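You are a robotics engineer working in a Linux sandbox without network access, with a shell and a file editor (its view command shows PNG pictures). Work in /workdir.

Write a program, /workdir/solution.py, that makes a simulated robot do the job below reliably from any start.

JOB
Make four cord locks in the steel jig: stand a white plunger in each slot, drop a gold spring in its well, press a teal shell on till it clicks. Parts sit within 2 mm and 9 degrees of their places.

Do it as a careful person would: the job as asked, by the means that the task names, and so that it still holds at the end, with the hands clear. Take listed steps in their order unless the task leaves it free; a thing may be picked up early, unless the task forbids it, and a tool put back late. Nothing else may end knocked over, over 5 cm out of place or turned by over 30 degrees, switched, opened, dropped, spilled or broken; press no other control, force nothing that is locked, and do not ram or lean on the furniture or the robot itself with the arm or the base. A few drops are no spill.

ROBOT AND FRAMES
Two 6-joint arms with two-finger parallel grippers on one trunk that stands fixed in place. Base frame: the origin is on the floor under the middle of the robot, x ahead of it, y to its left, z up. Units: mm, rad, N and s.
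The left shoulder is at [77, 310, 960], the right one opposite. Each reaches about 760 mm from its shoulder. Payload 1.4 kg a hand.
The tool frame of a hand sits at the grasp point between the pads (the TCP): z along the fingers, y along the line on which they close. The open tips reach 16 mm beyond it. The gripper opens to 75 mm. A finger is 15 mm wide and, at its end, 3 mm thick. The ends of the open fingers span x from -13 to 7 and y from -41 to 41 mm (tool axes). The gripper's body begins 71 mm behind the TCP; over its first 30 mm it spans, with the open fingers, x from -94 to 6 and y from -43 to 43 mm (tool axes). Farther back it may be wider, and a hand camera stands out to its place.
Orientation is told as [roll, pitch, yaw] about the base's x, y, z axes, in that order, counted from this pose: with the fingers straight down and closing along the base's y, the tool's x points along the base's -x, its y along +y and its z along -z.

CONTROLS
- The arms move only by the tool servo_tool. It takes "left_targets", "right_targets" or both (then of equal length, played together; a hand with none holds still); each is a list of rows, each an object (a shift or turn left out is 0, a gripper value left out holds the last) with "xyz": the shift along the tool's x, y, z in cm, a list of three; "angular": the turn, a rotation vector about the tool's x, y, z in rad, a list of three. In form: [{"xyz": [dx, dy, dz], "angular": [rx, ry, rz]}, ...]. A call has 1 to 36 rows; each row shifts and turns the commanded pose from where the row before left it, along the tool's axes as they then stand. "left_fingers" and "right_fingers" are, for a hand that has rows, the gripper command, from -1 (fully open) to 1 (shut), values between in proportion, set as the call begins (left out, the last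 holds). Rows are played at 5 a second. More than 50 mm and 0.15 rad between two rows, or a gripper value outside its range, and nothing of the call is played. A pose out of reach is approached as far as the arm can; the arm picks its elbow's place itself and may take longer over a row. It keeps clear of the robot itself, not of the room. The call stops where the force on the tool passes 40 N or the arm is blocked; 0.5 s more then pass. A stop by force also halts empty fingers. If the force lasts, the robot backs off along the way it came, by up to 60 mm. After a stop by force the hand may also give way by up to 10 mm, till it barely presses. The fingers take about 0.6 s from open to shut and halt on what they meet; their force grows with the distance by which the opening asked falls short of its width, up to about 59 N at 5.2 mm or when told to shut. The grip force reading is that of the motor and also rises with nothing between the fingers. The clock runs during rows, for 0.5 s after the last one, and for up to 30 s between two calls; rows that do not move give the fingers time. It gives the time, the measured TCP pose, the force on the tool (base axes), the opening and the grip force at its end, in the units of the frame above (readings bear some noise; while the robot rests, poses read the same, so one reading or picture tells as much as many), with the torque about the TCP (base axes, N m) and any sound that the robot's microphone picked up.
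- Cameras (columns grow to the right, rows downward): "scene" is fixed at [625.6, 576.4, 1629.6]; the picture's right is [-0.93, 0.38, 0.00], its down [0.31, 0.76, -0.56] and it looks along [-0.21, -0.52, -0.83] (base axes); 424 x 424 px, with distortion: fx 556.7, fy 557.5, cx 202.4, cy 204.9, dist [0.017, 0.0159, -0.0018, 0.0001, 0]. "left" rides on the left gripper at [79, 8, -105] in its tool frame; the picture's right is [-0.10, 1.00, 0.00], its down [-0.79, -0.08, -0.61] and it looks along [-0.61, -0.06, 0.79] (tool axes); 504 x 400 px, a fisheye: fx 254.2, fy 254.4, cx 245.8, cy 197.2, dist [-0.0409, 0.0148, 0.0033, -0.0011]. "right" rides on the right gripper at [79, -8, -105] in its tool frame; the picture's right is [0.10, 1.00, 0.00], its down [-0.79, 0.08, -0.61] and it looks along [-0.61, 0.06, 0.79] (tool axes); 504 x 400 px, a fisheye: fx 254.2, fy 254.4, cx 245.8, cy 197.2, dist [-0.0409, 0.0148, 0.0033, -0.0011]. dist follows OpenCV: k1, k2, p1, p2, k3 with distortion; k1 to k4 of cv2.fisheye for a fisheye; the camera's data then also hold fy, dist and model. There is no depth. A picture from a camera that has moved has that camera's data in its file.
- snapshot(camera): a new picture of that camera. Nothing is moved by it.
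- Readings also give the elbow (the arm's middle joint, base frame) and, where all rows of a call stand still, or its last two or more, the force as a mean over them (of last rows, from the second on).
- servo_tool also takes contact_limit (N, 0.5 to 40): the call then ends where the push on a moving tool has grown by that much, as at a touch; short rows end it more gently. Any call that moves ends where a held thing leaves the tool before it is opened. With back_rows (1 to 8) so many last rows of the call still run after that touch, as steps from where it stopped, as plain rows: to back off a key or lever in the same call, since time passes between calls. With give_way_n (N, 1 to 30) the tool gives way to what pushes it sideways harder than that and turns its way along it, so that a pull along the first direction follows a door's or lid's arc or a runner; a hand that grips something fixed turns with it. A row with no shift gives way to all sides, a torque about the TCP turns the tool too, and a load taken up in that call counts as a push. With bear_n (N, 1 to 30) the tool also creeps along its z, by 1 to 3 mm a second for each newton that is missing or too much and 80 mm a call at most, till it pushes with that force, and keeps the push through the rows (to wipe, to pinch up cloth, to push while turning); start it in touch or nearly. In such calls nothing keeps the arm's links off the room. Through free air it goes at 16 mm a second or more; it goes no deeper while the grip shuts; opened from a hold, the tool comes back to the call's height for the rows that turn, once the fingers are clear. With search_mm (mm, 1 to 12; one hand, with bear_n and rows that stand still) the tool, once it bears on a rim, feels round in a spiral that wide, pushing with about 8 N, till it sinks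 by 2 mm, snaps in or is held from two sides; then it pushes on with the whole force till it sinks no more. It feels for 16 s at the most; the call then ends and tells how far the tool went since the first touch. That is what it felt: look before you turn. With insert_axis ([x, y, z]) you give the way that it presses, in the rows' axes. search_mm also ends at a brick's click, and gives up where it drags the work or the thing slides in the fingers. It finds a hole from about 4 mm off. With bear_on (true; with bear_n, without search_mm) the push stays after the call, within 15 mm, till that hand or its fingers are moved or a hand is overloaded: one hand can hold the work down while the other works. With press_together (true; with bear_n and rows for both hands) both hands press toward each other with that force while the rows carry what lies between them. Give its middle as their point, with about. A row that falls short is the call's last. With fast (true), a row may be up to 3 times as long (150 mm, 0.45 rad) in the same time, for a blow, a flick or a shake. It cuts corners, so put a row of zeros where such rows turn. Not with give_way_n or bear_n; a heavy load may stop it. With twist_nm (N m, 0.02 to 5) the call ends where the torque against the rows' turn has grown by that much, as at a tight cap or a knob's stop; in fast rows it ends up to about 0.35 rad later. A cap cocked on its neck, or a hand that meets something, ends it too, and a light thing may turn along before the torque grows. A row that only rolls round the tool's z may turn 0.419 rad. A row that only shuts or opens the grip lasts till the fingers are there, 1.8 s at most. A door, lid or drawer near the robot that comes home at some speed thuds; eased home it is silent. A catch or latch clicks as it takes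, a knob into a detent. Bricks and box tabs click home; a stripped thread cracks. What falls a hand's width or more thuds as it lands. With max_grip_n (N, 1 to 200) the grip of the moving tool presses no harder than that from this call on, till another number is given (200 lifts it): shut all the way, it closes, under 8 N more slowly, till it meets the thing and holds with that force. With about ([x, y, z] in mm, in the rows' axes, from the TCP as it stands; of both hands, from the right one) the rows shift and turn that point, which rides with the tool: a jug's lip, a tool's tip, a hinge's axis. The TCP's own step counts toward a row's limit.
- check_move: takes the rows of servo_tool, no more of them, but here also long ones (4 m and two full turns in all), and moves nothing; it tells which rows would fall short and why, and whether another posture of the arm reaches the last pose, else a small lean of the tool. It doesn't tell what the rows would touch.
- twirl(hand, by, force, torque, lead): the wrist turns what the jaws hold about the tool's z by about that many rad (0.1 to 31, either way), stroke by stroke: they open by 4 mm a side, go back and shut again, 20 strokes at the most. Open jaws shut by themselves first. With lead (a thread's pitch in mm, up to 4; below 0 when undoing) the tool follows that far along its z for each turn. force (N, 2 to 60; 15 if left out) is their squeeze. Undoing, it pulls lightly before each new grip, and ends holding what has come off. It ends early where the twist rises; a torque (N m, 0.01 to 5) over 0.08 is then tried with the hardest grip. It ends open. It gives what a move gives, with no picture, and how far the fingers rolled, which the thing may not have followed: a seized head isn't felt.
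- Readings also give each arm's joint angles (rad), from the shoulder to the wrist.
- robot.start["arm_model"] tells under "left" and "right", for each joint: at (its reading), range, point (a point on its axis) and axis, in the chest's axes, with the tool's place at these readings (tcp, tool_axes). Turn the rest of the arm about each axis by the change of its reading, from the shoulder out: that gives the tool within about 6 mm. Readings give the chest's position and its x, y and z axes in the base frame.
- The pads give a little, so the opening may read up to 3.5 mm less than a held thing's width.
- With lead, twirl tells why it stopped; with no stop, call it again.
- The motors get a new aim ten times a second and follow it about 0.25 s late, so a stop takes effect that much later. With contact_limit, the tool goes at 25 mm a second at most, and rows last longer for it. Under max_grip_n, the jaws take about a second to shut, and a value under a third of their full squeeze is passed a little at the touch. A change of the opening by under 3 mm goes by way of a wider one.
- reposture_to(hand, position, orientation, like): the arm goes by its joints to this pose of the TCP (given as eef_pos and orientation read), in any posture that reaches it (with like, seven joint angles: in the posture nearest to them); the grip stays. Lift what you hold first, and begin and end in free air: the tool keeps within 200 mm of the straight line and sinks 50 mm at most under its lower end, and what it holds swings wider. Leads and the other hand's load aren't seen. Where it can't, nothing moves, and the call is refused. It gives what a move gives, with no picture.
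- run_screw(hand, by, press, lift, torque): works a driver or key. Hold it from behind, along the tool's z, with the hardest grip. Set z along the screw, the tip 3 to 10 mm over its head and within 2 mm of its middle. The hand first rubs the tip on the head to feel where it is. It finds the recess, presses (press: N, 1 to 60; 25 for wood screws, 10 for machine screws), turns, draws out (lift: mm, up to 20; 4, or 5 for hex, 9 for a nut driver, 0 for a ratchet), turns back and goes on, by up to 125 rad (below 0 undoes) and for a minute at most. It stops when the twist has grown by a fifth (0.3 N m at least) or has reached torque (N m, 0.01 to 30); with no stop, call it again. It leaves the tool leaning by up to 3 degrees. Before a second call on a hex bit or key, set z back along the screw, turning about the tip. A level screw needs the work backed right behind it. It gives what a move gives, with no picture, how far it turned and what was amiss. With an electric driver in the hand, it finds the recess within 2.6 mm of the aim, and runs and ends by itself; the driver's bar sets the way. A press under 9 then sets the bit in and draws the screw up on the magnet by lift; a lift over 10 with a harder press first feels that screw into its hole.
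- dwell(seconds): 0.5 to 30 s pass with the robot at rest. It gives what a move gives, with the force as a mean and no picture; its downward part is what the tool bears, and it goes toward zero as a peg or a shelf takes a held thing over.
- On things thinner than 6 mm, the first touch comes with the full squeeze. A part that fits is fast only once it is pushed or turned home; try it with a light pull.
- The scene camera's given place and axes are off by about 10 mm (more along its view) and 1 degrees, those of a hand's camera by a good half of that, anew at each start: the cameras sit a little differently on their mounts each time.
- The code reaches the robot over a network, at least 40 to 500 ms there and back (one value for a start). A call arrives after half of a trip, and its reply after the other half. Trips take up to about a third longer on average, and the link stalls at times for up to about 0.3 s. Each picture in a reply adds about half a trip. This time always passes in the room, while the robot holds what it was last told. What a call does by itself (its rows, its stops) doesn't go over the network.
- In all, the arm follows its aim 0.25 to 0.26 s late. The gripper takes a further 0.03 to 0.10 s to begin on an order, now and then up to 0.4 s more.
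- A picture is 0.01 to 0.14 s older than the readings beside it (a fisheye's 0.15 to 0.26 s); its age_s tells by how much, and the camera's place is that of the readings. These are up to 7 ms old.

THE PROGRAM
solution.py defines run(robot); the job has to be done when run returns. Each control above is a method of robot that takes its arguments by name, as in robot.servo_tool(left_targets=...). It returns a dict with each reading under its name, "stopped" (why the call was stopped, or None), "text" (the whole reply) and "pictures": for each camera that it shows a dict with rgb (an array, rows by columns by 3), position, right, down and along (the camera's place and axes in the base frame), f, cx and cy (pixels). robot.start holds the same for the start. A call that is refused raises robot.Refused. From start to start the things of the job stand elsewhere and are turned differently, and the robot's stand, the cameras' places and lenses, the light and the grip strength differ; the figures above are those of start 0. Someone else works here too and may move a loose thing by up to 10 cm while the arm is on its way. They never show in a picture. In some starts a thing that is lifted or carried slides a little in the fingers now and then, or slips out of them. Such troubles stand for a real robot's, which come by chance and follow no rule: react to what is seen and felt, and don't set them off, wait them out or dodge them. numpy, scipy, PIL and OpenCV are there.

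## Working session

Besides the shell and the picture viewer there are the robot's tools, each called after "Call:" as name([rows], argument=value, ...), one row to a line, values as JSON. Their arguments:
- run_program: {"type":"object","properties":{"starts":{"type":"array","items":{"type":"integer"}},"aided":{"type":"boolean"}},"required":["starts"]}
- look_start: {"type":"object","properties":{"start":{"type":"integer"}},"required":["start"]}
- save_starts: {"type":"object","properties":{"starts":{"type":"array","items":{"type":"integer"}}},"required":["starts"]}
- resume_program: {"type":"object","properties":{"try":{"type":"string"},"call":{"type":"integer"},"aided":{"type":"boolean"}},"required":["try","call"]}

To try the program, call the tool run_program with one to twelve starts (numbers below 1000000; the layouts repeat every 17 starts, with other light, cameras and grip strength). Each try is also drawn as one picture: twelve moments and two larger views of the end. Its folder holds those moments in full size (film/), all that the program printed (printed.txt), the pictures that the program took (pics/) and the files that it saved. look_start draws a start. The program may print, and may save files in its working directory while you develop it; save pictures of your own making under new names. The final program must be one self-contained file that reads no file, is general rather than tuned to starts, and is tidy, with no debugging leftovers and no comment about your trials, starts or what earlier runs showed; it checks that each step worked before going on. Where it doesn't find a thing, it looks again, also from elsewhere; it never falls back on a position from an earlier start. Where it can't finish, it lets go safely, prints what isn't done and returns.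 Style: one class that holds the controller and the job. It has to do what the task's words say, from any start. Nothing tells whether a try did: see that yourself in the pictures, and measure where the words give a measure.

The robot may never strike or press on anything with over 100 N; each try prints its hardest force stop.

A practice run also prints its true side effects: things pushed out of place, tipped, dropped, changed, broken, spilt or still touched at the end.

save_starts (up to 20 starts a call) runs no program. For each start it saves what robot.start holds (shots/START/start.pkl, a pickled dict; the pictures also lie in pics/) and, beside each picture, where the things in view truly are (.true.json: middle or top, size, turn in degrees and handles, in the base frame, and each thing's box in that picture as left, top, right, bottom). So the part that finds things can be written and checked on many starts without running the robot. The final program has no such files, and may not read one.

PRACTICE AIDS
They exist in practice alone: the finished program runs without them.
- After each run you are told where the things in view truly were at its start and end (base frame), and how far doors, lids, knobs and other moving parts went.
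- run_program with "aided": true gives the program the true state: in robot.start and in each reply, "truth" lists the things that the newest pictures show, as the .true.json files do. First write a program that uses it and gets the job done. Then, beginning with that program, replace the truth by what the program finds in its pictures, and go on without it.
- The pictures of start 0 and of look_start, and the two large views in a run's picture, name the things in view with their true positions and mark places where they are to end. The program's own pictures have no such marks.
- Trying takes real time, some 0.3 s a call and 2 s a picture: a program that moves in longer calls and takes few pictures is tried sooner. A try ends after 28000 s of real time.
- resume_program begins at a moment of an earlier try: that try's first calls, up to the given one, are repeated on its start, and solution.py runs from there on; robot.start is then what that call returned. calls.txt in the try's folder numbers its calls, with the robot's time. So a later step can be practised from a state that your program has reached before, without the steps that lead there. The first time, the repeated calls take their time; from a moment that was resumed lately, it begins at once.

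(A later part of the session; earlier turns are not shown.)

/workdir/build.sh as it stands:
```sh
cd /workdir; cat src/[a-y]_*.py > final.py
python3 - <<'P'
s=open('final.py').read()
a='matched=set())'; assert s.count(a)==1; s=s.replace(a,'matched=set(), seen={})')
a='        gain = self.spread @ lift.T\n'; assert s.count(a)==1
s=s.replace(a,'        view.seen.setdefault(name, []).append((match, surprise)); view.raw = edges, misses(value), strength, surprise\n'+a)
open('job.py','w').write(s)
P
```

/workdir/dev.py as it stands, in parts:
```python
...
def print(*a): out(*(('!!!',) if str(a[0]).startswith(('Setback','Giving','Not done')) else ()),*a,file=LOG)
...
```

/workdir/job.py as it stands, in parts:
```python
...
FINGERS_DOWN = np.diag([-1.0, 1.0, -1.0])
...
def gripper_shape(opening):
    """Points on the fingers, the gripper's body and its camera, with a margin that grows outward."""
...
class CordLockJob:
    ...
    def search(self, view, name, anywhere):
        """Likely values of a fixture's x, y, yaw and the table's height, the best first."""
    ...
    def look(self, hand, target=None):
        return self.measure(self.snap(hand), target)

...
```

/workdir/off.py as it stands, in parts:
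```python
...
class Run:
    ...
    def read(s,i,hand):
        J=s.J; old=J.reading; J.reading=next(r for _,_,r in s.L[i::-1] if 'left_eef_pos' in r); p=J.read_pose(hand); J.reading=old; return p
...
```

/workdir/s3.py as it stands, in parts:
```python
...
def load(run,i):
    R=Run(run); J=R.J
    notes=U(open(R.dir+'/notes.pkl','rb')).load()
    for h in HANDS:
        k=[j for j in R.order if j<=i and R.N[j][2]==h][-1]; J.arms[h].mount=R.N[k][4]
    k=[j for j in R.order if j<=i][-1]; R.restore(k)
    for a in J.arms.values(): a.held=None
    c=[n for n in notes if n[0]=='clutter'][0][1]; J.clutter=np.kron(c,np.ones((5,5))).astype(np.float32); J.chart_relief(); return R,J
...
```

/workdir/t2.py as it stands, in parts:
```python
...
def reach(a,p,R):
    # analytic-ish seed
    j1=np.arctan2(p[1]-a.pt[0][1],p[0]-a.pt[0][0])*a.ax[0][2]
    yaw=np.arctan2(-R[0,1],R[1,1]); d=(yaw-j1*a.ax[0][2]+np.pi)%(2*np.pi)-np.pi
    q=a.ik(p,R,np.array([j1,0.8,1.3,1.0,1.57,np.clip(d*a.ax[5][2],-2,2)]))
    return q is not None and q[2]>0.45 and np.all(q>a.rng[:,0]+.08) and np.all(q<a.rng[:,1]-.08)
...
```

```bash
cd /workdir && cat > s35.py <<'P'
import pickle,glob,re,sys,numpy as np
from collections import Counter
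tot=0
for f in sorted(glob.glob('runs/0[12]*/log.pkl')):
    if f[5:8]<sys.argv[1]: continue
    L=pickle.load(open(f,'rb')); tot+=1; out=[]
    for i,(n,k,r) in enumerate(L):
        if n=='servo_tool':
            m=re.search(r'out of reach.*\((.*)\)',r['text'])
            if m:
                h='left' if 'left_targets' in k else 'right'
                out.append((i,h[0],len(k[h+'_targets']),r[h+'_eef_pos'],r[h+'_orientation'][2],m[1][:110]))
    if out:
        print(f[5:-8],len(out),'layout',int(f[14:-8])%17)
        for o in out[:3]: print('    ',*o)
print(tot)
P
python3 s35.py 016; ls runs/025_start1000; grep -c "out of reach" runs/025_*/calls.txt; head -20 runs/025_start1000/calls.txt
```

```text
017_start55 5 layout 4
     60 l 33 [206.9, 302.9, 851.7] -0.149 row 16: the arm would meet the robot's body; short by 1.0 mm and 0.105 rad
     166 l 32 [215.1, 305.2, 849.5] -0.135 row 17: the arm would meet the robot's body; short by 3.0 mm and 0.105 rad
     378 l 32 [216.6, 305.6, 850.9] -0.14 row 17: the arm would meet the robot's body; short by 3.0 mm and 0.105 rad
019_start64 6 layout 13
     334 l 30 [211.4, 312.4, 862.0] 0.483 row 9: the arm would meet the robot's body; short by 2.0 mm and 0.087 rad
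     336 l 13 [211.2, 312.0, 861.9] 0.478 row 1: the arm would meet the robot's body; short by 5.0 mm and 0.105 rad
     346 l 32 [209.6, 303.1, 859.6] 0.543 row 10: the arm would meet the robot's body; short by 2.0 mm and 0.052 rad
021_start74 1 layout 6
     2487 l 2 [351.3, 49.5, 821.4] -1.733 1 is at the shoulder); short by 14.0 mm and 0.0 rad
023_start115 3 layout 13
     612 l 30 [196.0, 211.2, 873.3] -0.188 row 13: the arm would meet the robot's body; short by 2.0 mm and 0.105 rad
     614 l 19 [195.9, 211.3, 873.3] -0.188 row 1: the arm would meet the robot's body; short by 3.0 mm and 0.105 rad
     616 l 15 [195.8, 211.3, 873.3] -0.188 row 1: the arm would meet the robot's body; short by 4.0 mm and 0.105 rad
024_start122 1 layout 3
     183 r 1 [287.2, 107.9, 774.9] -0.609 row 1: the arm would meet the robot's body; short by 3.0 mm and 0.0 rad
024_start123 2 layout 4
     172 l 32 [210.0, 318.0, 859.1] 0.551 row 10: the arm would meet the robot's body; short by 3.0 mm and 0.105 rad
     174 l 14 [210.2, 318.0, 859.1] 0.552 row 1: the arm would meet the robot's body; short by 5.0 mm and 0.105 rad
027_start129 5 layout 10
     623 l 3 [403.1, 151.2, 824.8] -0.367 1 is at the shoulder); short by 26.0 mm and 0.0 rad
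     644 l 2 [384.9, 157.3, 778.1] -0.284 1 is at the shoulder); short by 14.0 mm and 0.0 rad
     645 l 5 [380.0, 158.9, 788.1] -0.276 1 is at the shoulder); short by 19.0 mm and 0.0 rad
027_start132 45 layout 13
     396 l 30 [196.1, 210.2, 873.3] -0.182 row 12: the arm would meet the robot's body; short by 1.0 mm and 0.087 rad
     398 l 19 [196.1, 210.2, 873.3] -0.182 row 1: the arm would meet the robot's body; short by 4.0 mm and 0.122 rad
     400 l 16 [196.1, 210.2, 873.4] -0.182 row 1: the arm would meet the robot's body; short by 5.0 mm and 0.105 rad
79
calls.txt
film
film.png
pics
printed.txt
solution.py
runs/025_start1000/calls.txt:0
runs/025_start1001/calls.txt:0
runs/025_start1002/calls.txt:0
runs/025_start1003/calls.txt:0
runs/025_start1004/calls.txt:0
runs/025_start1005/calls.txt:0
runs/025_start1006/calls.txt:0
runs/025_start1007/calls.txt:0
runs/025_start1008/calls.txt:0
runs/025_start1009/calls.txt:0
runs/025_start1010/calls.txt:0
runs/025_start1011/calls.txt:0
1 2.2 s servo_tool
2 4.8 s servo_tool
3 5.2 s snapshot
4 7.6 s servo_tool
5 7.8 s snapshot
6 10.5 s servo_tool
7 10.7 s snapshot
8 13.9 s servo_tool
9 14.2 s snapshot
10 25.5 s servo_tool
11 28.4 s servo_tool
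12 28.7 s snapshot
13 31.1 s servo_tool
14 31.4 s snapshot
15 34.0 s servo_tool
16 34.2 s snapshot
17 37.5 s servo_tool
18 37.7 s snapshot
19 47.2 s servo_tool
20 47.5 s snapshot
```

```bash
cd /workdir && sh build.sh && cat > s36.py <<'P'
import pickle,glob,re,sys,numpy as np
from job import *
np.set_printoptions(suppress=True,precision=1,linewidth=200)
ok=[];bad=[]
for f in sorted(glob.glob('runs/0[12]*/log.pkl')):
    if f[5:8]<'014': continue
    L=pickle.load(open(f,'rb')); last=None
    for i,(n,k,r) in enumerate(L):
        if n=='servo_tool':
            h='left' if 'left_targets' in k else 'right'
            A=Rotation.from_euler("xyz", r[h + "_orientation"]).as_matrix() @ FINGERS_DOWN
            P=np.array(r[h+'_eef_pos'])+gripper_shape(20.0)@A.T
            p=P[np.argmin(P[:,0])]
            if "meet the robot's body" in r['text']:
                if last is None or np.linalg.norm(last-p)>5: bad.append((f[5:-8],i,h,p,r[h+'_eef_pos'],r[h+'_orientation']))
                last=p
            elif p[0]<150: ok.append((p[0],f[5:-8],i,h,p,r[h+'_eef_pos'],r[h+'_orientation']))
for b in bad: print(*b)
ok.sort(key=lambda o:o[0]); print(len(ok))
for o in ok[:25]: print(*o[1:])
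P
python3 s36.py
```

```text
017_start55 60 left [112.3 313.4 972.7] [206.9, 302.9, 851.7] [-0.178, 0.005, -0.149]
017_start55 166 left [120.8 301.2 971.1] [215.1, 305.2, 849.5] [-0.07, 0.023, -0.135]
017_start55 616 left [124.9 285.1 972.5] [218.3, 286.4, 850.1] [-0.049, 0.035, -0.192]
017_start55 712 left [121.5 299.8 972. ] [215.9, 305.1, 850.5] [-0.059, 0.024, -0.135]
019_start64 334 left [105.7 261.8 961.8] [211.4, 312.4, 862.0] [0.173, -0.194, 0.483]
019_start64 346 left [107.2 269.1 969.4] [209.6, 303.1, 859.6] [0.01, -0.084, 0.543]
023_start115 612 left [ 88.5 207.2 983.5] [196.0, 211.2, 873.3] [-0.008, -0.08, -0.188]
024_start122 183 right [165.  158.3 853.8] [287.2, 107.9, 774.9] [0.031, -0.337, -0.609]
024_start123 172 left [115.9 283.2 975.9] [210.0, 318.0, 859.1] [0.045, -0.023, 0.551]
027_start132 396 left [ 88.  206.2 982.8] [196.1, 210.2, 873.3] [-0.012, -0.087, -0.182]
027_start132 576 left [126.9 308.3 963.4] [234.6, 357.3, 864.9] [0.106, -0.201, 0.531]
027_start132 790 left [ 87.6 205.4 983. ] [195.9, 211.5, 873.8] [-0.026, -0.093, -0.147]
027_start132 850 left [109.2 215.7 984.3] [202.8, 223.6, 862.4] [-0.112, 0.02, -0.04]
1203
027_start132 425 left [ 88.3 205.9 980.6] [196.9, 209.3, 871.5] [-0.01, -0.091, -0.189]
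027_start132 426 left [ 88.3 205.9 980.6] [196.9, 209.3, 871.5] [-0.01, -0.091, -0.189]
027_start132 427 left [ 88.3 205.9 980.6] [196.9, 209.3, 871.5] [-0.01, -0.091, -0.189]
027_start132 428 left [ 88.3 205.9 980.6] [196.9, 209.3, 871.5] [-0.01, -0.091, -0.189]
027_start132 429 left [ 88.3 205.9 980.6] [196.9, 209.3, 871.5] [-0.01, -0.091, -0.189]
027_start132 430 left [ 88.3 205.9 980.6] [196.9, 209.3, 871.5] [-0.01, -0.091, -0.189]
027_start132 431 left [ 88.3 205.9 980.6] [196.9, 209.3, 871.5] [-0.01, -0.091, -0.189]
027_start132 432 left [ 88.3 205.9 980.6] [196.9, 209.3, 871.5] [-0.01, -0.091, -0.189]
027_start132 433 left [ 88.3 205.9 980.6] [196.9, 209.3, 871.5] [-0.01, -0.091, -0.189]
027_start132 434 left [ 88.3 205.9 980.6] [196.9, 209.3, 871.5] [-0.01, -0.091, -0.189]
027_start132 435 left [ 88.3 205.9 980.6] [196.9, 209.3, 871.5] [-0.01, -0.091, -0.189]
027_start132 436 left [ 88.3 205.9 980.6] [196.9, 209.3, 871.5] [-0.01, -0.091, -0.189]
027_start132 437 left [ 88.3 205.9 980.6] [196.9, 209.3, 871.5] [-0.01, -0.091, -0.189]
027_start132 438 left [ 88.3 205.9 980.6] [196.9, 209.3, 871.5] [-0.01, -0.091, -0.189]
027_start132 439 left [ 88.3 205.9 980.6] [196.9, 209.3, 871.5] [-0.01, -0.091, -0.189]
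027_start132 440 left [ 88.3 205.9 980.6] [196.9, 209.3, 871.5] [-0.01, -0.091, -0.189]
027_start132 441 left [ 88.3 205.9 980.6] [196.9, 209.3, 871.5] [-0.01, -0.091, -0.189]
027_start132 442 left [ 88.3 205.9 980.6] [196.9, 209.3, 871.5] [-0.01, -0.091, -0.189]
027_start132 443 left [ 88.3 205.9 980.6] [196.9, 209.3, 871.5] [-0.01, -0.091, -0.189]
027_start132 444 left [ 88.3 205.9 980.6] [196.9, 209.3, 871.5] [-0.01, -0.091, -0.189]
027_start132 423 left [ 88.4 205.9 980.6] [197.0, 209.3, 871.5] [-0.01, -0.091, -0.189]
027_start132 424 left [ 88.4 205.9 980.6] [197.0, 209.3, 871.5] [-0.01, -0.091, -0.189]
027_start132 422 left [ 88.4 205.7 980.9] [197.0, 209.3, 871.8] [-0.012, -0.091, -0.185]
027_start132 401 left [ 88.7 205.7 981. ] [197.0, 209.9, 871.7] [-0.012, -0.089, -0.18]
027_start132 816 left [ 89.1 204.9 978.7] [198.5, 209.8, 870.5] [-0.03, -0.103, -0.152]
```

```bash
cd /workdir && cat > s37.py <<'P'
import pickle,glob,re,sys,numpy as np
from collections import Counter
C=Counter()
for f in sorted(glob.glob('runs/0[12]*/dev.txt')):
    if f[5:8]<'014': continue
    plan='';n=0
    for l in open(f):
        if l.startswith('PLAN'): plan=l.split()[1]
        m=re.match(r'\s+(\d+) [lr] t .* op \S+ \S+ (.*)',l)
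        if m and m[2].strip():
            C[plan,re.sub(r'\d+(\.\d+)?','#',m[2].strip())[:90]]+=1
for k,v in C.most_common(): print(v,k)
P
python3 s37.py; grep -h "snap" runs/027_start130/dev.txt | head; python3 - <<'P'
import pickle
L=pickle.load(open('/workdir/runs/027_start130/log.pkl','rb'))
print(L[469][2]['text'][-400:], repr(L[469][2]['heard']), L[470][2].keys())
P
```

```text
231 ('shell', 'snap')
8 ('plunger', 'stopped in row # (left hand): the force on the tool passed its limit at # N (the readings ')
3 ('plunger', 'stopped in row # (left hand): the held thing left the tool; the commanded pose is now the ')
3 ('spring', 'thud')
2 ('plunger', 'thud')
1 ('spring', 'stopped in row # (right hand): the held thing left the tool; the commanded pose is now the')
1 ('shell', 'stopped in row # (left hand): the force on the tool passed its limit at # N (the readings ')
    404 l t 466.9 [516.4, 11.9, 793.1] F [3.0, -1.9, 1.5] op 10.1 52.4  snap
    469 r t 545.4 [516.6, -39.7, 798.9] F [3.4, 1.2, 0.2] op 10.6 8.4  snap
.2, 0.2]
right_mean force: [2.31, 0.9, 0.5]
right_ft_torque: [0.0, 0.01, 0.0]
right_opening: 10.6
right_grip_force: 8.4
right_joint angles: [0.496, 1.087, 0.0, 0.881, 0.991, 1.276, -1.056]
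right_elbow: [282.2, -178.1, 1082.3]
right joints allow a turn about the tool's z of: [3.142, -0.873]
chest position: [0.2, 0.0, 959.9]
chest axes: [[1.0, 0.0, 0.0], [0.0, 1.0, 0.0], [0.0, 0.0, 1.0]]
heard: snap 'snap' dict_keys(['stopped', 'text', 'time_s', 'left_eef_pos', 'left_orientation', 'left_contact_force', 'left_mean force', 'left_ft_torque', 'left_opening', 'left_grip_force', 'left_joint angles', 'left_elbow', 'right_eef_pos', 'right_orientation', 'right_contact_force', 'right_mean force', 'right_ft_torque', 'right_opening', 'right_grip_force', 'right_joint angles', 'right_elbow', "right joints allow a turn about the tool's z of", 'chest position', 'chest axes', 'truth', 'pictures'])
```

```bash
cd /workdir && python3 - <<'P'
import re
for s,a,b in ((136,790,842),):
    L=open(f'runs/027_start{s}/dev.txt').read().split('\n')
    on=False
    print('==',s)
    for l in L:
        m=re.match(r'\s+(\d+) [lr] t',l)
        if m: on=a<=int(m.group(1))<=b
        if on: print(re.sub(r't \d+\.\d+ ','',l.strip())[:230])
P
cat runs/027_start136/printed.txt | tail -30 | cut -c1-250
```

```text
== 136
790 r [591.3, -156.6, 810.3] F [-3.2, 0.2, -0.1] op 34.1 57.9
791 r [590.9, -156.3, 808.2] F [-3.5, -1.0, 0.6] op 34.1 57.9
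792 r [591.3, -157.0, 807.6] F [-1.2, 0.0, 1.0] op 34.1 57.6
793 r [590.7, -157.0, 806.0] F [-1.5, -0.3, 0.7] op 34.1 58.2
look 794 r jig jig:0.89/2.0 she:0.99/1.5 0.1s foot [-23.8    0.91  23.11] ERR shell [ 1.9   0.39 -4.29] true [586.0, -153.0, 800.0] -92.0 9
795 r [590.7, -156.3, 802.6] F [-3.7, -1.2, 0.4] op 34.1 58.3
796 r [591.7, -156.8, 802.1] F [-1.4, -0.8, 0.7] op 34.1 57.5
797 r [591.8, -156.3, 801.0] F [-2.2, -0.5, 0.7] op 34.1 58.1
798 r [591.3, -156.2, 799.6] F [-2.2, -1.2, -0.4] op 34.1 57.8
799 r [591.9, -156.8, 797.5] F [-2.5, -0.7, 1.1] op 34.1 57.9
800 r [592.4, -156.4, 796.2] F [-3.6, -1.4, 1.1] op 34.1 58.4
801 r [593.9, -155.7, 795.6] F [-2.1, -0.9, 1.7] op 34.1 58.2
802 r [596.1, -155.3, 794.0] F [-4.3, -1.0, 3.1] op 34.1 58.1
803 r [597.9, -155.1, 792.8] F [-1.6, -0.7, 2.6] op 34.1 58.1
804 r [598.1, -154.6, 790.6] F [-1.1, -0.9, 4.1] op 34.1 57.6
805 r [598.9, -154.8, 790.1] F [-2.3, -0.9, 4.7] op 34.1 58.0
806 r [598.7, -154.5, 789.8] F [-1.6, -0.9, 5.8] op 34.1 58.3
807 r [600.0, -154.9, 788.8] F [-4.1, -1.4, 5.8] op 34.1 57.9
808 r [600.2, -154.9, 787.9] F [-2.5, 0.0, 8.2] op 34.1 58.0
809 r [601.9, -155.3, 787.0] F [-2.4, -0.9, 8.8] op 34.1 58.2
810 r [603.5, -155.0, 785.6] F [-4.2, -0.2, 8.8] op 33.9 57.8
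811 r [599.0, -155.5, 780.1] F [-0.9, 0.1, 3.8] op 33.9 57.5
812 r [598.5, -155.8, 777.9] F [-2.9, -0.4, 6.8] op 33.9 57.4
813 r [598.2, -156.1, 777.2] F [-2.1, 1.0, 8.1] op 33.9 57.9
814 r [597.9, -155.6, 776.1] F [-4.1, -0.4, 9.8] op 33.9 57.3
815 r [598.0, -155.6, 777.4] F [0.3, 0.4, -0.3] op 33.9 57.6
816 r [592.4, -157.1, 813.2] F [0.3, -0.2, -1.1] op 33.9 57.3
look 817 r jig jig:0.91/2.7 she:0.99/4.3 0.1s foot [-25.11  -0.76  30.1 ] ERR shell [ 1.46  0.06 -3.3 ] true [586.0, -154.0, 806.0] -89.0 28
818 r [591.5, -156.3, 814.5] F [-2.8, -0.8, -0.6] op 33.9 57.7
819 r [591.2, -156.2, 814.1] F [-1.1, -1.2, 0.4] op 33.9 57.7
820 r [591.2, -155.2, 811.3] F [-3.8, -1.6, -0.3] op 33.9 57.3
821 r [591.6, -154.6, 809.6] F [-2.7, -1.2, 1.2] op 33.9 57.8
822 r [592.1, -155.5, 807.5] F [-2.7, -0.2, 0.2] op 33.9 58.0
823 r [591.5, -155.0, 805.6] F [-1.9, -0.4, 0.4] op 33.9 57.5
look 824 r jig jig:0.92/4.1 she:0.99/2.2 0.1s foot [-22.61  -1.85  24.5 ] ERR shell [ 1.56  0.35 -3.9 ] true [587.0, -152.0, 801.0] -89.0 28
825 r [592.0, -155.1, 803.0] F [-1.1, -0.4, 1.5] op 33.9 57.7
826 r [590.0, -155.2, 799.8] F [-4.0, -1.8, 1.0] op 33.9 57.6
827 r [589.6, -154.9, 798.6] F [0.9, -0.2, 0.4] op 33.9 57.7
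828 r [589.8, -156.0, 796.5] F [-4.4, -1.6, 0.6] op 33.9 58.0
829 r [592.3, -155.1, 795.6] F [-4.6, -1.3, 2.6] op 33.9 57.4
830 r [594.5, -154.0, 794.7] F [-0.5, 0.1, 2.3] op 33.9 57.4
831 r [595.7, -153.8, 793.8] F [1.2, -0.4, 2.9] op 33.9 57.7
832 r [596.9, -153.5, 792.3] F [0.6, -0.3, 2.5] op 33.9 57.2
833 r [598.2, -153.2, 790.9] F [-2.4, -1.5, 3.1] op 33.9 57.4
834 r [599.8, -152.4, 788.6] F [-3.1, -1.8, 2.8] op 33.9 57.9
835 r [593.5, -154.9, 783.2] F [-0.6, -0.4, 2.7] op 33.9 57.6
836 r [593.4, -154.8, 782.1] F [2.6, 0.8, 2.2] op 33.9 58.0  snap
837 r [593.6, -154.7, 782.5] F [0.5, 0.7, 0.6] op 33.9 57.0
838 r [590.5, -154.7, 781.9] F [1.4, 0.7, 0.1] op 43.0 0.1
839 r [589.2, -155.3, 801.9] F [3.8, 1.7, 0.0] op 43.0 0.1
look 840 r jig jig:0.88/2.3 she:0.99/1.7 0.1s [('lunger', [597.0, -154.0, 767.0], -97.0, 90), (' shell', [605.0, -155.0, 767.0], -97.0, 90)]
SEEN shell 840 0.51 [0.29] [ 591.7 -152.   772.7] ang [87. -9.  3.] tilt 9 TRUE [([590.0, -151.0, 778.0], -89.0, 27), ([590.0, -152.0, 779.0], -89.0, 27)]
!!! Setback: no shell is seen at slot 2.
841 r [588.0, -156.2, 825.8] F [6.6, 2.5, -0.4] op 43.0 0.1
842 r [565.8, -163.4, 860.1] F [-1.1, -0.6, -2.0] op 43.0 0.0
END stages [3, 2, 2, 2] calls 884
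```

```bash
cd /workdir && python3 - <<'P'
import re
for s,a,b in ((136,764,791),):
    L=open(f'runs/027_start{s}/dev.txt').read().split('\n')
    on=False
    print('==',s)
    for l in L:
        m=re.match(r'\s+(\d+) [lr] t',l)
        if m: on=a<=int(m.group(1))<=b
        if on: print(re.sub(r't \d+\.\d+ ','',l.strip())[:230])
P
cat > s38.py <<'P'
import glob,re,numpy as np
from collections import defaultdict
R=defaultdict(list)
for f in sorted(glob.glob('runs/01[4-9]*/dev.txt')+glob.glob('runs/02*/dev.txt')):
    plan=None
    for l in open(f):
        if l.startswith('PLAN'): plan=l.split(); got=0
        if 'Setback' in l: plan=None
        m=re.search(r'look (\d+) (.) jig .*foot \[(.*?)\] ERR \w+ \[(.*?)\] true \[.*?\] (\S+) (\d+)',l)
        if m and plan and plan[2]!='None':
            got+=1
            if got==2: R[plan[1],plan[4],'new' if f[5:8]>='026' else 'old'].append([*map(float,m[4].split()),int(m[6]),int(f[5:8]),int(f[14:-8]),int(m[1])])
np.set_printoptions(suppress=True,precision=2,linewidth=200)
for k in sorted(R):
    A=np.array(R[k]); print(k,len(A),'mean',A[:,:4].mean(0),'sd',A[:,:4].std(0),'max',np.abs(A[:,:4]).max(0))
    for a in A[(A[:,3]>6)|(np.abs(A[:,:3]).max(1)>3)]: print('      ',a)
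P
python3 s38.py
```

```text
== 136
764 r [550.2, -66.0, 853.2] F [0.4, 0.2, -2.2] op 69.7 0.0
765 r [549.2, -66.6, 859.3] F [1.2, -0.1, -1.2] op 69.7 0.1
766 r [480.6, -91.6, 862.4] F [1.9, 0.1, 0.3] op 45.8 0.0
look 767 r shell she:0.99/1.4 jig:0.97/1.0 spr:0.96/0.6 0.1s
768 r [478.4, -93.2, 795.7] F [0.2, -0.2, 1.7] op 45.8 0.1
look 769 r shell she:0.97/1.0 jig:0.87/0.7 spr:0.95/1.2 0.1s
770 r [479.5, -92.7, 781.2] F [-2.4, -0.7, 0.8] op 45.8 0.1
771 r [479.6, -93.0, 779.5] F [1.0, 0.8, 0.7] op 45.8 0.0
772 r [479.3, -92.8, 777.5] F [-0.5, -1.8, 0.9] op 45.8 0.0
773 r [479.3, -92.4, 776.3] F [-0.9, -0.5, 1.5] op 45.8 0.0
look 774 r shell she:0.96/1.1 jig:0.96/0.8 spr:0.89/1.0 0.1s
775 r [480.3, -92.5, 773.4] F [-0.2, -1.1, -0.1] op 45.8 0.0
776 r [479.8, -91.8, 771.5] F [-0.6, 0.1, 1.4] op 45.8 0.1
777 r [480.0, -92.9, 771.3] F [0.8, 0.2, 0.1] op 37.4 0.1
778 r [479.9, -93.0, 771.1] F [0.8, -0.1, 0.9] op 34.4 10.7
look 779 r shell she:0.99/1.0 spr:0.92/0.9 jig:0.95/0.6 0.1s
780 r [480.9, -93.2, 784.0] F [2.5, 1.2, -1.0] op 34.4 9.8
781 r [479.9, -93.4, 784.4] F [-0.3, -0.5, -0.5] op 34.1 58.1
look 782 r shell she:0.96/1.4 spr:0.92/1.1 jig:0.95/0.5 0.1s foot [28.95 24.4   6.05] ERR shell [ 0.11  0.41 -1.95] true [479.0, -85.0, 778.0] -90.0 8
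783 r [479.6, -92.6, 806.8] F [-0.4, 0.2, -2.6] op 34.1 58.2
784 r [479.4, -92.8, 859.1] F [0.3, -1.0, -0.9] op 34.1 58.3
785 r [569.8, -161.3, 863.3] F [-1.4, 0.9, 1.8] op 34.1 58.1
look 786 r jig jig:0.85/2.0 she:0.99/0.3 spr:0.93/0.4 0.1s foot [-27.99  18.97  81.69] ERR shell [ 1.51  0.05 -3.71] true [568.0, -156.0, 858.0] -92.0 8
787 r [585.0, -158.3, 821.5] F [-3.9, -2.1, 0.7] op 34.1 58.0
look 788 r jig jig:0.89/2.6 she:0.99/2.7 0.1s foot [-24.86   5.52  38.48] ERR shell [ 2.22  0.52 -3.92] true [581.0, -154.0, 815.0] -92.0 8
789 r [591.4, -155.7, 812.6] F [-4.8, -1.4, 1.1] op 34.1 57.8
790 r [591.3, -156.6, 810.3] F [-3.2, 0.2, -0.1] op 34.1 57.9
791 r [590.9, -156.3, 808.2] F [-3.5, -1.0, 0.6] op 34.1 57.9
('plunger', 'end=False', 'new') 24 mean [ 0.33  0.13 -0.57  0.54] sd [0.86 0.42 0.97 0.5 ] max [1.6  0.81 1.96 1.  ]
('plunger', 'end=False', 'old') 188 mean [ 0.09  0.18 -0.57  0.77] sd [0.64 0.61 0.91 0.85] max [1.87 1.68 4.64 8.  ]
       [ -0.15   0.59  -3.37   1.    19.    61.   162.  ]
       [ 0.32  0.91 -3.82  1.   21.   80.   82.  ]
       [ -0.17   0.84  -0.71   8.    24.   117.   386.  ]
       [  0.59  -0.6   -4.57   1.    24.   118.   262.  ]
       [  1.32   0.1   -4.64   0.    24.   125.   332.  ]
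('plunger', 'end=True', 'new') 4 mean [ 0.42  0.35 -1.36  0.5 ] sd [0.67 0.39 1.32 0.5 ] max [1.37 0.96 3.2  1.  ]
       [  0.11   0.4   -3.2    1.    27.   130.    82.  ]
('plunger', 'end=True', 'old') 9 mean [ 0.14 -0.22 -1.27  2.11] sd [1.04 0.48 0.59 1.37] max [1.59 1.2  2.32 4.  ]
('shell', 'end=False', 'new') 23 mean [-0.21 -0.   -0.18  1.13] sd [0.55 0.41 0.56 0.74] max [1.77 0.81 1.2  3.  ]
('shell', 'end=False', 'old') 170 mean [-0.08 -0.28 -0.3   1.11] sd [0.59 0.58 0.66 0.89] max [2.33 1.61 3.07 4.  ]
       [ -2.04  -0.34  -3.07   2.    19.    66.   386.  ]
('shell', 'end=True', 'new') 4 mean [ 0.91 -0.   -1.46  3.5 ] sd [0.97 0.37 1.53 2.96] max [2.22 0.52 3.92 8.  ]
       [  2.22   0.52  -3.92   8.    27.   136.   788.  ]
('shell', 'end=True', 'old') 22 mean [-0.14 -0.51 -0.81  5.68] sd [1.19 0.57 0.89 8.69] max [ 4.52  1.44  2.63 36.  ]
       [  -4.52   -0.69   -0.36   36.     21.     74.   1149.  ]
       [   1.75    0.13    0.11   29.     21.     74.   1752.  ]
       [  -0.41   -0.48   -1.54    7.     22.     85.   1247.  ]
('spring', 'end=False', 'new') 32 mean [ 0.28  0.04 -0.58  0.59] sd [0.53 0.51 0.62 0.49] max [1.24 1.15 2.06 1.  ]
('spring', 'end=False', 'old') 204 mean [-0.5   0.31 -0.69  0.61] sd [7.57 4.24 0.73 0.81] max [94.08 56.06  4.91  6.  ]
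       [  1.31   0.73  -4.91   1.    21.    81.   318.  ]
       [-52.77  56.06  -0.74   1.    22.    86.   394.  ]
       [-94.08  21.52  -1.98   1.    22.    87.   245.  ]
       [  2.5    0.34  -3.38   4.    22.    91.   392.  ]
```

```bash
cd /workdir && python3 - <<'P'
import pickle,numpy as np
L=pickle.load(open('runs/027_start136/log.pkl','rb'))
for i in list(range(767,790)):
    n,k,r=L[i]
    T=[(t['name'][-6:],t['centre'],t['yaw'],t['tilt']) for t in r.get('truth') or [] if ('shell' in t['name']) and np.linalg.norm(np.subtract(t['centre'][:2],[479,-85]))<60]
    if n=='snapshot' or T: print(i,n,r['right_eef_pos'],r['right_orientation'],T)
P
cat s34.py; python3 s34.py 027 | tail -20
```

```text
import pickle,glob,sys,numpy as np
np.set_printoptions(suppress=True,precision=1,linewidth=200)
D={}
for d in sorted(sum([glob.glob(f'runs/{a}_start*') for a in sys.argv[1:]],[])):
    try: L=pickle.load(open(d+'/log.pkl','rb'))
    except Exception: continue
    prev=None; lastT={}
    for i,(n,k,r) in enumerate(L):
        if n!='servo_tool': continue
        h='left' if 'left_targets' in k else 'right'
        if prev and prev[h+'_grip_force']<4 and r[h+'_grip_force']>=4 and r[h+'_opening']>2 and r[h+'_opening']<12.5:
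            kind='spring' if r[h+'_opening']<4.2 else 'plunger' if r[h+'_opening']<7 else 'shell'
            dp=np.subtract(r[h+'_eef_pos'],prev[h+'_eef_pos']); do=np.subtract(r[h+'_orientation'],prev[h+'_orientation'])
            D.setdefault(kind,[]).append((np.linalg.norm(dp),np.degrees(np.linalg.norm(do)),bool(r['stopped']),r[h+'_opening'],r[h+'_grip_force']))
        prev=r
for k,v in D.items():
    v=np.array(v,float); print(k,len(v),'stops',v[:,2].sum(),'shift',np.percentile(v[:,0],[50,75,90,97,100]),'turn',np.percentile(v[:,1],[50,75,90,97,100]),'open',np.percentile(v[:,3],[0,50,100]),'grip',np.percentile(v[:,4],[0,50,100]))
plunger 29 stops 0.0 shift [0.6 0.9 1.8 2.1 2.4] turn [0.2 0.2 0.3 0.4 0.7] open [4.9 5.6 6. ] grip [10.1 14.4 54.2]
spring 32 stops 0.0 shift [0.4 0.8 1.2 1.4 2. ] turn [0.1 0.2 0.3 0.3 0.5] open [2.2 2.5 2.8] grip [52.9 57.7 60.4]
shell 51 stops 0.0 shift [0.5 0.9 1.3 2.1 3.3] turn [0.1 0.2 0.4 0.6 0.7] open [ 9.7 10.4 10.8] grip [ 8.4 20.8 60.5]Traceback (most recent call last):
  File "<stdin>", line 6, in <module>
KeyError: 'right_eef_pos'
```

```bash
cd /workdir && python3 - <<'P'
import pickle,numpy as np
L=pickle.load(open('runs/027_start136/log.pkl','rb'))
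for i in list(range(767,790)):
    n,k,r=L[i]
    T=[(t['name'][-6:],t['centre'],t['yaw'],t['tilt']) for t in r.get('truth') or [] if ('shell' in t['name']) and np.linalg.norm(np.subtract(t['centre'][:2],[479,-85]))<60]
    print(i,n,r.get('right_eef_pos'),r.get('right_orientation'),T)
P
```

```text
767 snapshot None None [(' shell', [479.0, -84.0, 763.0], -91.0, 0), ('holder', [503.0, -114.0, 749.0], -91.0, 0)]
768 servo_tool [478.4, -93.2, 795.7] [-0.072, -0.358, 0.009] [(' shell', [479.0, -84.0, 763.0], -91.0, 0), ('holder', [503.0, -114.0, 749.0], -91.0, 0)]
769 snapshot None None [(' shell', [479.0, -84.0, 763.0], -91.0, 0), ('holder', [503.0, -114.0, 749.0], -91.0, 0)]
770 servo_tool [479.5, -92.7, 781.2] [-0.072, -0.356, 0.009] [(' shell', [479.0, -84.0, 763.0], -91.0, 0), ('holder', [503.0, -114.0, 749.0], -91.0, 0)]
771 servo_tool [479.6, -93.0, 779.5] [-0.072, -0.358, 0.007] [(' shell', [479.0, -84.0, 763.0], -91.0, 0), ('holder', [503.0, -114.0, 749.0], -91.0, 0)]
772 servo_tool [479.3, -92.8, 777.5] [-0.071, -0.356, 0.007] [(' shell', [479.0, -84.0, 763.0], -91.0, 0), ('holder', [503.0, -114.0, 749.0], -91.0, 0)]
773 servo_tool [479.3, -92.4, 776.3] [-0.071, -0.356, 0.009] [(' shell', [479.0, -84.0, 763.0], -91.0, 0), ('holder', [503.0, -114.0, 749.0], -91.0, 0)]
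774 snapshot None None [(' shell', [479.0, -84.0, 763.0], -91.0, 0), ('holder', [503.0, -114.0, 749.0], -91.0, 0)]
775 servo_tool [480.3, -92.5, 773.4] [-0.07, -0.361, 0.007] [(' shell', [479.0, -84.0, 763.0], -91.0, 0), ('holder', [503.0, -114.0, 749.0], -91.0, 0)]
776 servo_tool [479.8, -91.8, 771.5] [-0.072, -0.36, 0.009] [(' shell', [479.0, -84.0, 763.0], -91.0, 0), ('holder', [503.0, -114.0, 749.0], -91.0, 0)]
777 servo_tool [480.0, -92.9, 771.3] [-0.077, -0.363, 0.009] [(' shell', [479.0, -84.0, 763.0], -91.0, 0), ('holder', [503.0, -114.0, 749.0], -91.0, 0)]
778 servo_tool [479.9, -93.0, 771.1] [-0.077, -0.361, 0.009] [(' shell', [479.0, -85.0, 765.0], -90.0, 8), ('holder', [503.0, -114.0, 749.0], -91.0, 0)]
779 snapshot None None [(' shell', [479.0, -85.0, 765.0], -90.0, 8), ('holder', [503.0, -114.0, 749.0], -91.0, 0)]
780 servo_tool [480.9, -93.2, 784.0] [-0.075, -0.365, 0.007] [(' shell', [480.0, -84.0, 778.0], -90.0, 8), ('holder', [503.0, -114.0, 749.0], -91.0, 0)]
781 servo_tool [479.9, -93.4, 784.4] [-0.075, -0.363, 0.008] [(' shell', [479.0, -85.0, 778.0], -90.0, 8), ('holder', [503.0, -114.0, 749.0], -91.0, 0)]
782 snapshot None None [(' shell', [479.0, -85.0, 778.0], -90.0, 8), ('holder', [503.0, -114.0, 749.0], -91.0, 0)]
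783 servo_tool [479.6, -92.6, 806.8] [-0.075, -0.363, 0.011] [(' shell', [479.0, -85.0, 800.0], -90.0, 8), ('holder', [503.0, -114.0, 749.0], -91.0, 0)]
784 servo_tool [479.4, -92.8, 859.1] [-0.075, -0.363, 0.011] [(' shell', [479.0, -85.0, 852.0], -90.0, 8), ('holder', [503.0, -114.0, 749.0], -91.0, 0)]
785 servo_tool [569.8, -161.3, 863.3] [-0.059, -0.363, -0.037] [('holder', [503.0, -114.0, 749.0], -91.0, 0)]
786 snapshot None None [('holder', [503.0, -114.0, 749.0], -91.0, 0)]
787 servo_tool [585.0, -158.3, 821.5] [-0.065, -0.354, -0.038] [('holder', [503.0, -114.0, 749.0], -91.0, 0)]
788 snapshot None None [('holder', [503.0, -114.0, 749.0], -91.0, 0)]
789 servo_tool [591.4, -155.7, 812.6] [-0.068, -0.354, -0.037] [('holder', [503.0, -114.0, 749.0], -91.0, 0)]
```

```bash
cd /workdir && cat > s39.py <<'P'
import glob,re,numpy as np
np.set_printoptions(suppress=True,precision=1,linewidth=200)
R=[]
for f in sorted(glob.glob('runs/01[4-9]*/dev.txt')+glob.glob('runs/02*/dev.txt')):
    plan=None; seq=[]; look=None; att=0
    def flush():
        global att
        if plan and look and seq and float(look[3].split()[2])<27:
            P=np.array([s[0] for s in seq]); F=np.array([s[1] for s in seq]); snap=any(s[2] for s in seq)
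            k=[i for i,s in enumerate(seq) if s[2]]; k=k[0]+1 if k else int(np.argmin(P[:,2]))+1
            if P[0,2]-P[:k,2].min()>3 and (snap or F[:k,2].max()>5):
                att+=1
                R.append((f[5:-8],int(look[1]),plan[2],plan[4],plan[5],att,snap,np.linalg.norm(P[:k,:2]-P[0,:2],axis=1).max().round(1),(P[0,2]-P[:k,2].min()).round(1),F[:k,2].max(),look[4],look[6]))
    for l in open(f):
        if l.startswith('PLAN'): flush(); plan=l.split() if l.split()[1]=='shell' and 'slot None' not in l else None; look=None; seq=[]; att=0
        if 'Setback' in l or 'DROP' in l: flush(); plan=None
        if l.startswith('  look'):
            flush(); seq=[]; look=re.search(r'look (\d+) (.) jig .*foot \[(.*?)\] ERR \w+ \[(.*?)\] true \[.*?\] (\S+) (\d+)',l)
        m=re.match(r'\s+(\d+) [lr] t \S+ \[(.*?)\] F \[(.*?)\]',l)
        if m: seq.append((eval(m[2]),eval(m[3]),'snap' in l))
D=np.array([r[7] for r in R if r[6]]); print(len(R),len(D),np.percentile(D,[50,90,97,99,100]))
for r in R:
    if not r[6] or r[7]>3.8 or r[5]>1: print(*r)
P
python3 s39.py | head -90
```

```text
336 193 [1.5 2.5 3.2 3.7 8.3]
019_start53 426 0 end=False tilt=0.17 1 False 1.6 9.7 9.0  0.   -0.61 -0.25 0
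019_start53 442 0 end=False tilt=0.17 2 True 0.7 19.5 2.8 -0.18 -0.66 -0.06 1
019_start66 403 1 end=False tilt=0.26 1 False 1.0 11.8 12.4 -2.08 -0.75 -2.98 2
019_start66 417 1 end=False tilt=0.26 2 True 1.0 21.6 1.8 -2.24 -0.24 -2.27 1
021_start73 459 2 end=False tilt=0.44 1 False 4.0 10.8 8.6 -0.79  0.28 -0.28 3
021_start73 479 2 end=False tilt=0.44 2 True 2.8 23.8 5.4 -1.42  0.27  0.57 2
021_start74 1154 0 end=True tilt=0.26 1 False 1.8 6.3 8.0 -4.38 -0.64 -0.06 37
021_start74 1169 0 end=True tilt=0.26 2 False 3.3 21.9 22.7 -3.97 -0.25 -0.05 36
021_start74 1196 0 end=True tilt=0.26 3 False 6.1 26.2 20.2 -4.03 -0.32 -0.13 32
021_start74 1223 0 end=True tilt=0.26 4 False 3.8 25.9 21.3 -5.13 -0.04  0.17 34
021_start74 1251 0 end=True tilt=0.26 5 False 3.8 27.7 22.7 -4.93  0.07 -0.04 34
021_start74 1281 0 end=True tilt=0.26 6 False 2.6 25.8 20.3 -4.38  0.06  0.07 35
021_start74 1310 0 end=True tilt=0.26 7 False 7.5 26.2 19.6 -4.76 -0.1  -0.58 35
021_start74 1339 0 end=True tilt=0.26 8 False 1.9 25.9 22.2 -5.33  0.37  0.09 36
021_start74 1369 0 end=True tilt=0.26 9 False 4.4 25.3 20.8 -4.73 -0.46 -0.26 36
021_start74 1398 0 end=True tilt=0.26 10 False 5.0 25.9 21.9 -4.86 -0.4  -0.14 37
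021_start74 1427 0 end=True tilt=0.26 11 False 5.1 29.1 21.1 -4.39  0.44 -0.33 38
021_start74 1458 0 end=True tilt=0.26 12 False 2.2 27.1 20.5 -5.42 -0.21  0.12 38
021_start74 1757 2 end=True tilt=0.44 1 False 8.7 24.4 23.3 0.85 0.4  0.24 29
021_start74 1788 2 end=True tilt=0.44 2 False 7.2 23.7 19.5 2.16 0.17 0.21 30
021_start74 1818 2 end=True tilt=0.44 3 False 5.6 25.2 21.4  2.86  0.73 -0.5  31
021_start74 1848 2 end=True tilt=0.44 4 False 6.5 24.4 20.3  2.06  0.41 -0.12 31
021_start74 1878 2 end=True tilt=0.44 5 False 1.8 29.2 21.2  1.8  -0.21 -0.39 32
021_start74 1908 2 end=True tilt=0.44 6 False 2.1 29.5 20.2  1.99 -0.11  0.05 32
021_start74 1939 2 end=True tilt=0.44 7 False 2.4 26.4 22.5  2.47 -0.33 -0.15 32
021_start74 1970 2 end=True tilt=0.44 8 False 3.6 28.4 21.4  1.01 -0.83 -0.35 32
021_start74 2001 2 end=True tilt=0.44 9 False 2.4 28.9 20.0  1.42 -0.47 -0.11 32
021_start74 2032 2 end=True tilt=0.44 10 False 2.6 28.3 20.3  2.24  0.11 -0.58 32
021_start74 2063 2 end=True tilt=0.44 11 False 2.5 26.0 22.4  1.9   0.11 -0.24 32
021_start74 2093 2 end=True tilt=0.44 12 False 2.6 27.6 15.2  1.4  -0.22 -0.23 32
021_start74 2350 None end=False tilt=0.35 1 False 1.6 23.2 13.0 -0.86 -1.22 -0.01 1
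021_start74 2712 None end=False tilt=0.44 1 False 1.7 24.3 21.2  0.39 -0.46  0.65 0
021_start74 2772 None end=False tilt=0.44 2 False 2.3 24.1 22.1  0.24 -1.34  0.02 0
021_start74 2799 None end=False tilt=0.44 3 False 2.6 25.3 21.8 -0.27 -1.23  0.   0
021_start74 2826 None end=False tilt=0.44 4 False 1.3 24.8 20.4 -0.03 -1.3   0.52 0
021_start74 2900 None end=False tilt=0.26 1 False 1.6 23.1 20.2  1.49 -1.38  0.51 1
021_start74 2929 None end=False tilt=0.26 2 False 1.6 25.4 16.7 0.81 0.14 0.65 1
021_start74 3001 None end=False tilt=0.26 3 False 1.6 24.2 19.6 0.89 0.36 0.72 1
021_start74 3029 None end=False tilt=0.26 4 False 1.7 27.4 19.9 1.14 0.41 0.08 1
021_start74 3322 None end=False tilt=0.44 1 False 1.8 28.3 20.7 -0.91  0.13 -1.3  0
021_start84 364 1 end=False tilt=0.61 1 False 4.3 15.9 6.2 -0.86 -0.74  0.26 1
021_start84 386 1 end=False tilt=0.61 2 True 1.7 20.3 2.9 -1.77 -0.46  0.24 2
022_start85 1252 3 end=True tilt=0.68 1 False 3.1 26.6 20.2 -0.06 -0.51 -1.16 7
022_start85 1282 3 end=True tilt=0.68 2 False 1.6 28.6 21.7  0.03 -0.97 -1.06 7
022_start85 1314 3 end=True tilt=0.68 3 True 2.5 25.6 5.9  1.15 -0.97 -1.32 6
022_start85 1567 None end=True tilt=0.61 1 False 11.0 25.0 17.1  2.44 -0.85 -0.55 1
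022_start85 1597 None end=True tilt=0.61 2 False 2.1 21.8 20.6  2.21 -0.92 -0.36 1
022_start85 1625 None end=True tilt=0.61 3 False 1.2 22.0 21.3  1.6  -1.46 -0.14 1
022_start85 1652 None end=True tilt=0.61 4 False 3.8 21.6 22.6  1.52 -1.34 -0.79 1
022_start89 442 3 end=False tilt=0.35 1 False 2.5 11.1 10.9 -0.51  1.28 -0.07 3
022_start89 460 3 end=False tilt=0.35 2 False 5.2 7.1 9.1 0.17 1.61 0.45 2
022_start89 477 3 end=False tilt=0.35 3 True 2.6 22.9 4.9 -0.47  1.3   0.44 2
022_start90 581 None end=True tilt=0.35 1 False 3.5 32.8 20.7  7.75  0.24 -8.47 35
022_start90 613 None end=True tilt=0.35 2 False 2.0 34.0 20.1  8.19  0.62 -8.83 36
022_start90 647 None end=True tilt=0.35 3 False 1.9 33.1 20.4  7.85 -0.3  -8.61 35
022_start90 678 None end=True tilt=0.35 4 False 3.4 31.6 20.7  7.04  0.09 -8.23 36
022_start90 711 None end=True tilt=0.35 5 False 1.4 33.9 21.7  7.41 -0.46 -7.94 35
022_start90 745 None end=True tilt=0.35 6 False 1.8 33.4 21.0  7.36  0.41 -8.36 36
022_start90 776 None end=True tilt=0.35 7 False 2.2 31.4 21.2  7.48  0.75 -8.9  36
022_start90 808 None end=True tilt=0.35 8 False 1.9 32.4 20.5  7.83 -0.43 -8.11 36
022_start90 840 None end=True tilt=0.35 9 False 1.1 33.3 22.9  8.21  0.7  -8.75 36
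022_start90 873 None end=True tilt=0.35 10 False 2.7 31.2 22.1  7.38 -0.   -8.25 36
022_start90 907 None end=True tilt=0.35 11 False 5.2 33.2 22.1  7.12  0.86 -8.54 36
022_start90 940 None end=True tilt=0.35 12 False 1.2 31.0 20.2  8.52 -0.15 -8.6  36
022_start90 1229 0 end=False tilt=0.35 1 False 2.8 21.5 20.5  0.74 -1.04 -1.5  1
022_start90 1256 0 end=False tilt=0.35 2 False 4.5 25.6 21.0  0.89 -1.01 -1.25 0
022_start90 1287 0 end=False tilt=0.35 3 False 5.8 26.1 20.4 -0.22 -0.5  -1.34 0
022_start90 1315 0 end=False tilt=0.35 4 False 6.6 29.2 20.5 -0.84 -1.24 -0.44 0
022_start90 1346 0 end=False tilt=0.35 5 False 3.9 25.2 18.3 -0.74 -1.09 -0.14 1
022_start90 1376 0 end=False tilt=0.35 6 False 1.3 19.4 22.3 -0.18 -0.93 -1.33 0
022_start90 1402 0 end=False tilt=0.35 7 False 4.6 19.8 20.2  0.4  -0.8  -1.64 0
022_start90 1432 0 end=False tilt=0.35 8 False 2.9 20.4 21.2 -0.97 -0.53 -1.06 0
022_start90 1458 0 end=False tilt=0.35 9 False 4.1 19.1 21.1 -0.42 -0.18 -1.7  1
022_start90 1485 0 end=False tilt=0.35 10 False 2.8 22.9 21.4 -0.41 -0.38 -0.59 1
022_start90 1514 0 end=False tilt=0.35 11 False 4.7 23.7 20.6 -0.11  0.29 -2.32 0
022_start90 1541 0 end=False tilt=0.35 12 False 1.6 22.9 21.2 -1.14  0.07 -1.38 1
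022_start90 1620 None end=False tilt=0.35 1 False 3.6 19.1 20.0  1.19 -0.65  0.61 1
022_start90 1646 None end=False tilt=0.35 2 False 3.8 22.0 19.7  0.52 -0.58  0.58 0
022_start90 1676 None end=False tilt=0.35 3 False 3.8 20.6 21.1  1.51  0.52 -1.12 0
023_start105 786 None end=False tilt=0.17 1 False 8.1 23.7 21.1 -1.07 -0.02  0.05 1
023_start105 813 None end=False tilt=0.17 2 False 5.3 12.6 10.0 -0.66  0.01 -0.16 1
023_start105 832 None end=False tilt=0.17 3 False 1.9 11.5 9.7 -1.35  0.26 -0.05 1
023_start105 851 None end=False tilt=0.17 4 False 4.6 9.7 9.9 -1.46 -0.07  0.3  1
023_start105 868 None end=False tilt=0.17 5 False 2.5 5.3 8.0 -1.5  -0.    0.43 0
023_start105 882 None end=False tilt=0.17 6 True 1.4 21.9 3.1 -0.82  0.01 -0.48 0
023_start106 645 None end=False tilt=0.17 1 False 2.0 9.7 9.3 -1.29  0.78  0.78 0
023_start106 659 None end=False tilt=0.17 2 True 2.1 19.5 3.3 -1.9   0.16  0.55 0
023_start110 685 None end=False tilt=0.17 1 False 3.7 11.6 8.6  3.    1.51 -1.65 0
023_start110 702 None end=False tilt=0.17 2 False 5.0 14.4 9.9  3.1   0.88 -1.05 0
```

```bash
cd /workdir && cat o4.py | head -30; python3 o4.py 027_start136 615 619; python3 - <<'P'
import pickle,numpy as np
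L=pickle.load(open('/workdir/runs/027_start136/log.pkl','rb'))
for t in L[619][2]['truth']: print(t['name'],t['centre'],t['yaw'],t['tilt'],t.get('size'))
P
```

```text
from off import *
R=Run(sys.argv[1]); save('pics/m.png',grid([overlay(R,int(i),(0,0,504,400),1.3) for i in sys.argv[2:]],2))
steel jig [590.0, -129.0, 750.0] -93.0 0 [188.0, 44.0, 21.0]
white plunger [587.0, -198.0, 765.0] -93.0 0 [26.0, 6.0, 19.0]
gold spring [591.0, -106.0, 771.0] 53.0 0 [4.0, 4.0, 16.0]
white plunger [589.0, -152.0, 765.0] -93.0 0 [26.0, 6.0, 19.0]
gold spring [594.0, -61.0, 771.0] 117.0 0 [4.0, 4.0, 16.0]
white plunger [594.0, -60.0, 765.0] -93.0 0 [26.0, 6.0, 19.0]
gold spring [588.0, -198.0, 771.0] 175.0 0 [4.0, 4.0, 16.0]
white plunger [592.0, -106.0, 765.0] -93.0 0 [26.0, 6.0, 19.0]
gold spring [590.0, -152.0, 771.0] -110.0 0 [4.0, 4.0, 16.0]
teal shell [479.0, -84.0, 763.0] -91.0 0 [35.0, 11.0, 24.0]
teal shell [478.0, -144.0, 763.0] -91.0 0 [35.0, 11.0, 24.0]
teal shell [527.0, -84.0, 763.0] -91.0 0 [35.0, 11.0, 24.0]
teal shell [555.0, -48.0, 746.0] -33.0 90 [35.0, 11.0, 24.0]
shell holder [503.0, -114.0, 749.0] -91.0 0 [110.0, 84.0, 18.0]
finished teal lock [395.0, -70.0, 746.0] -78.0 0 [35.0, 30.0, 11.0]
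ink pad [720.0, -150.0, 748.0] 90.0 0 [110.0, 144.0, 16.0]
```

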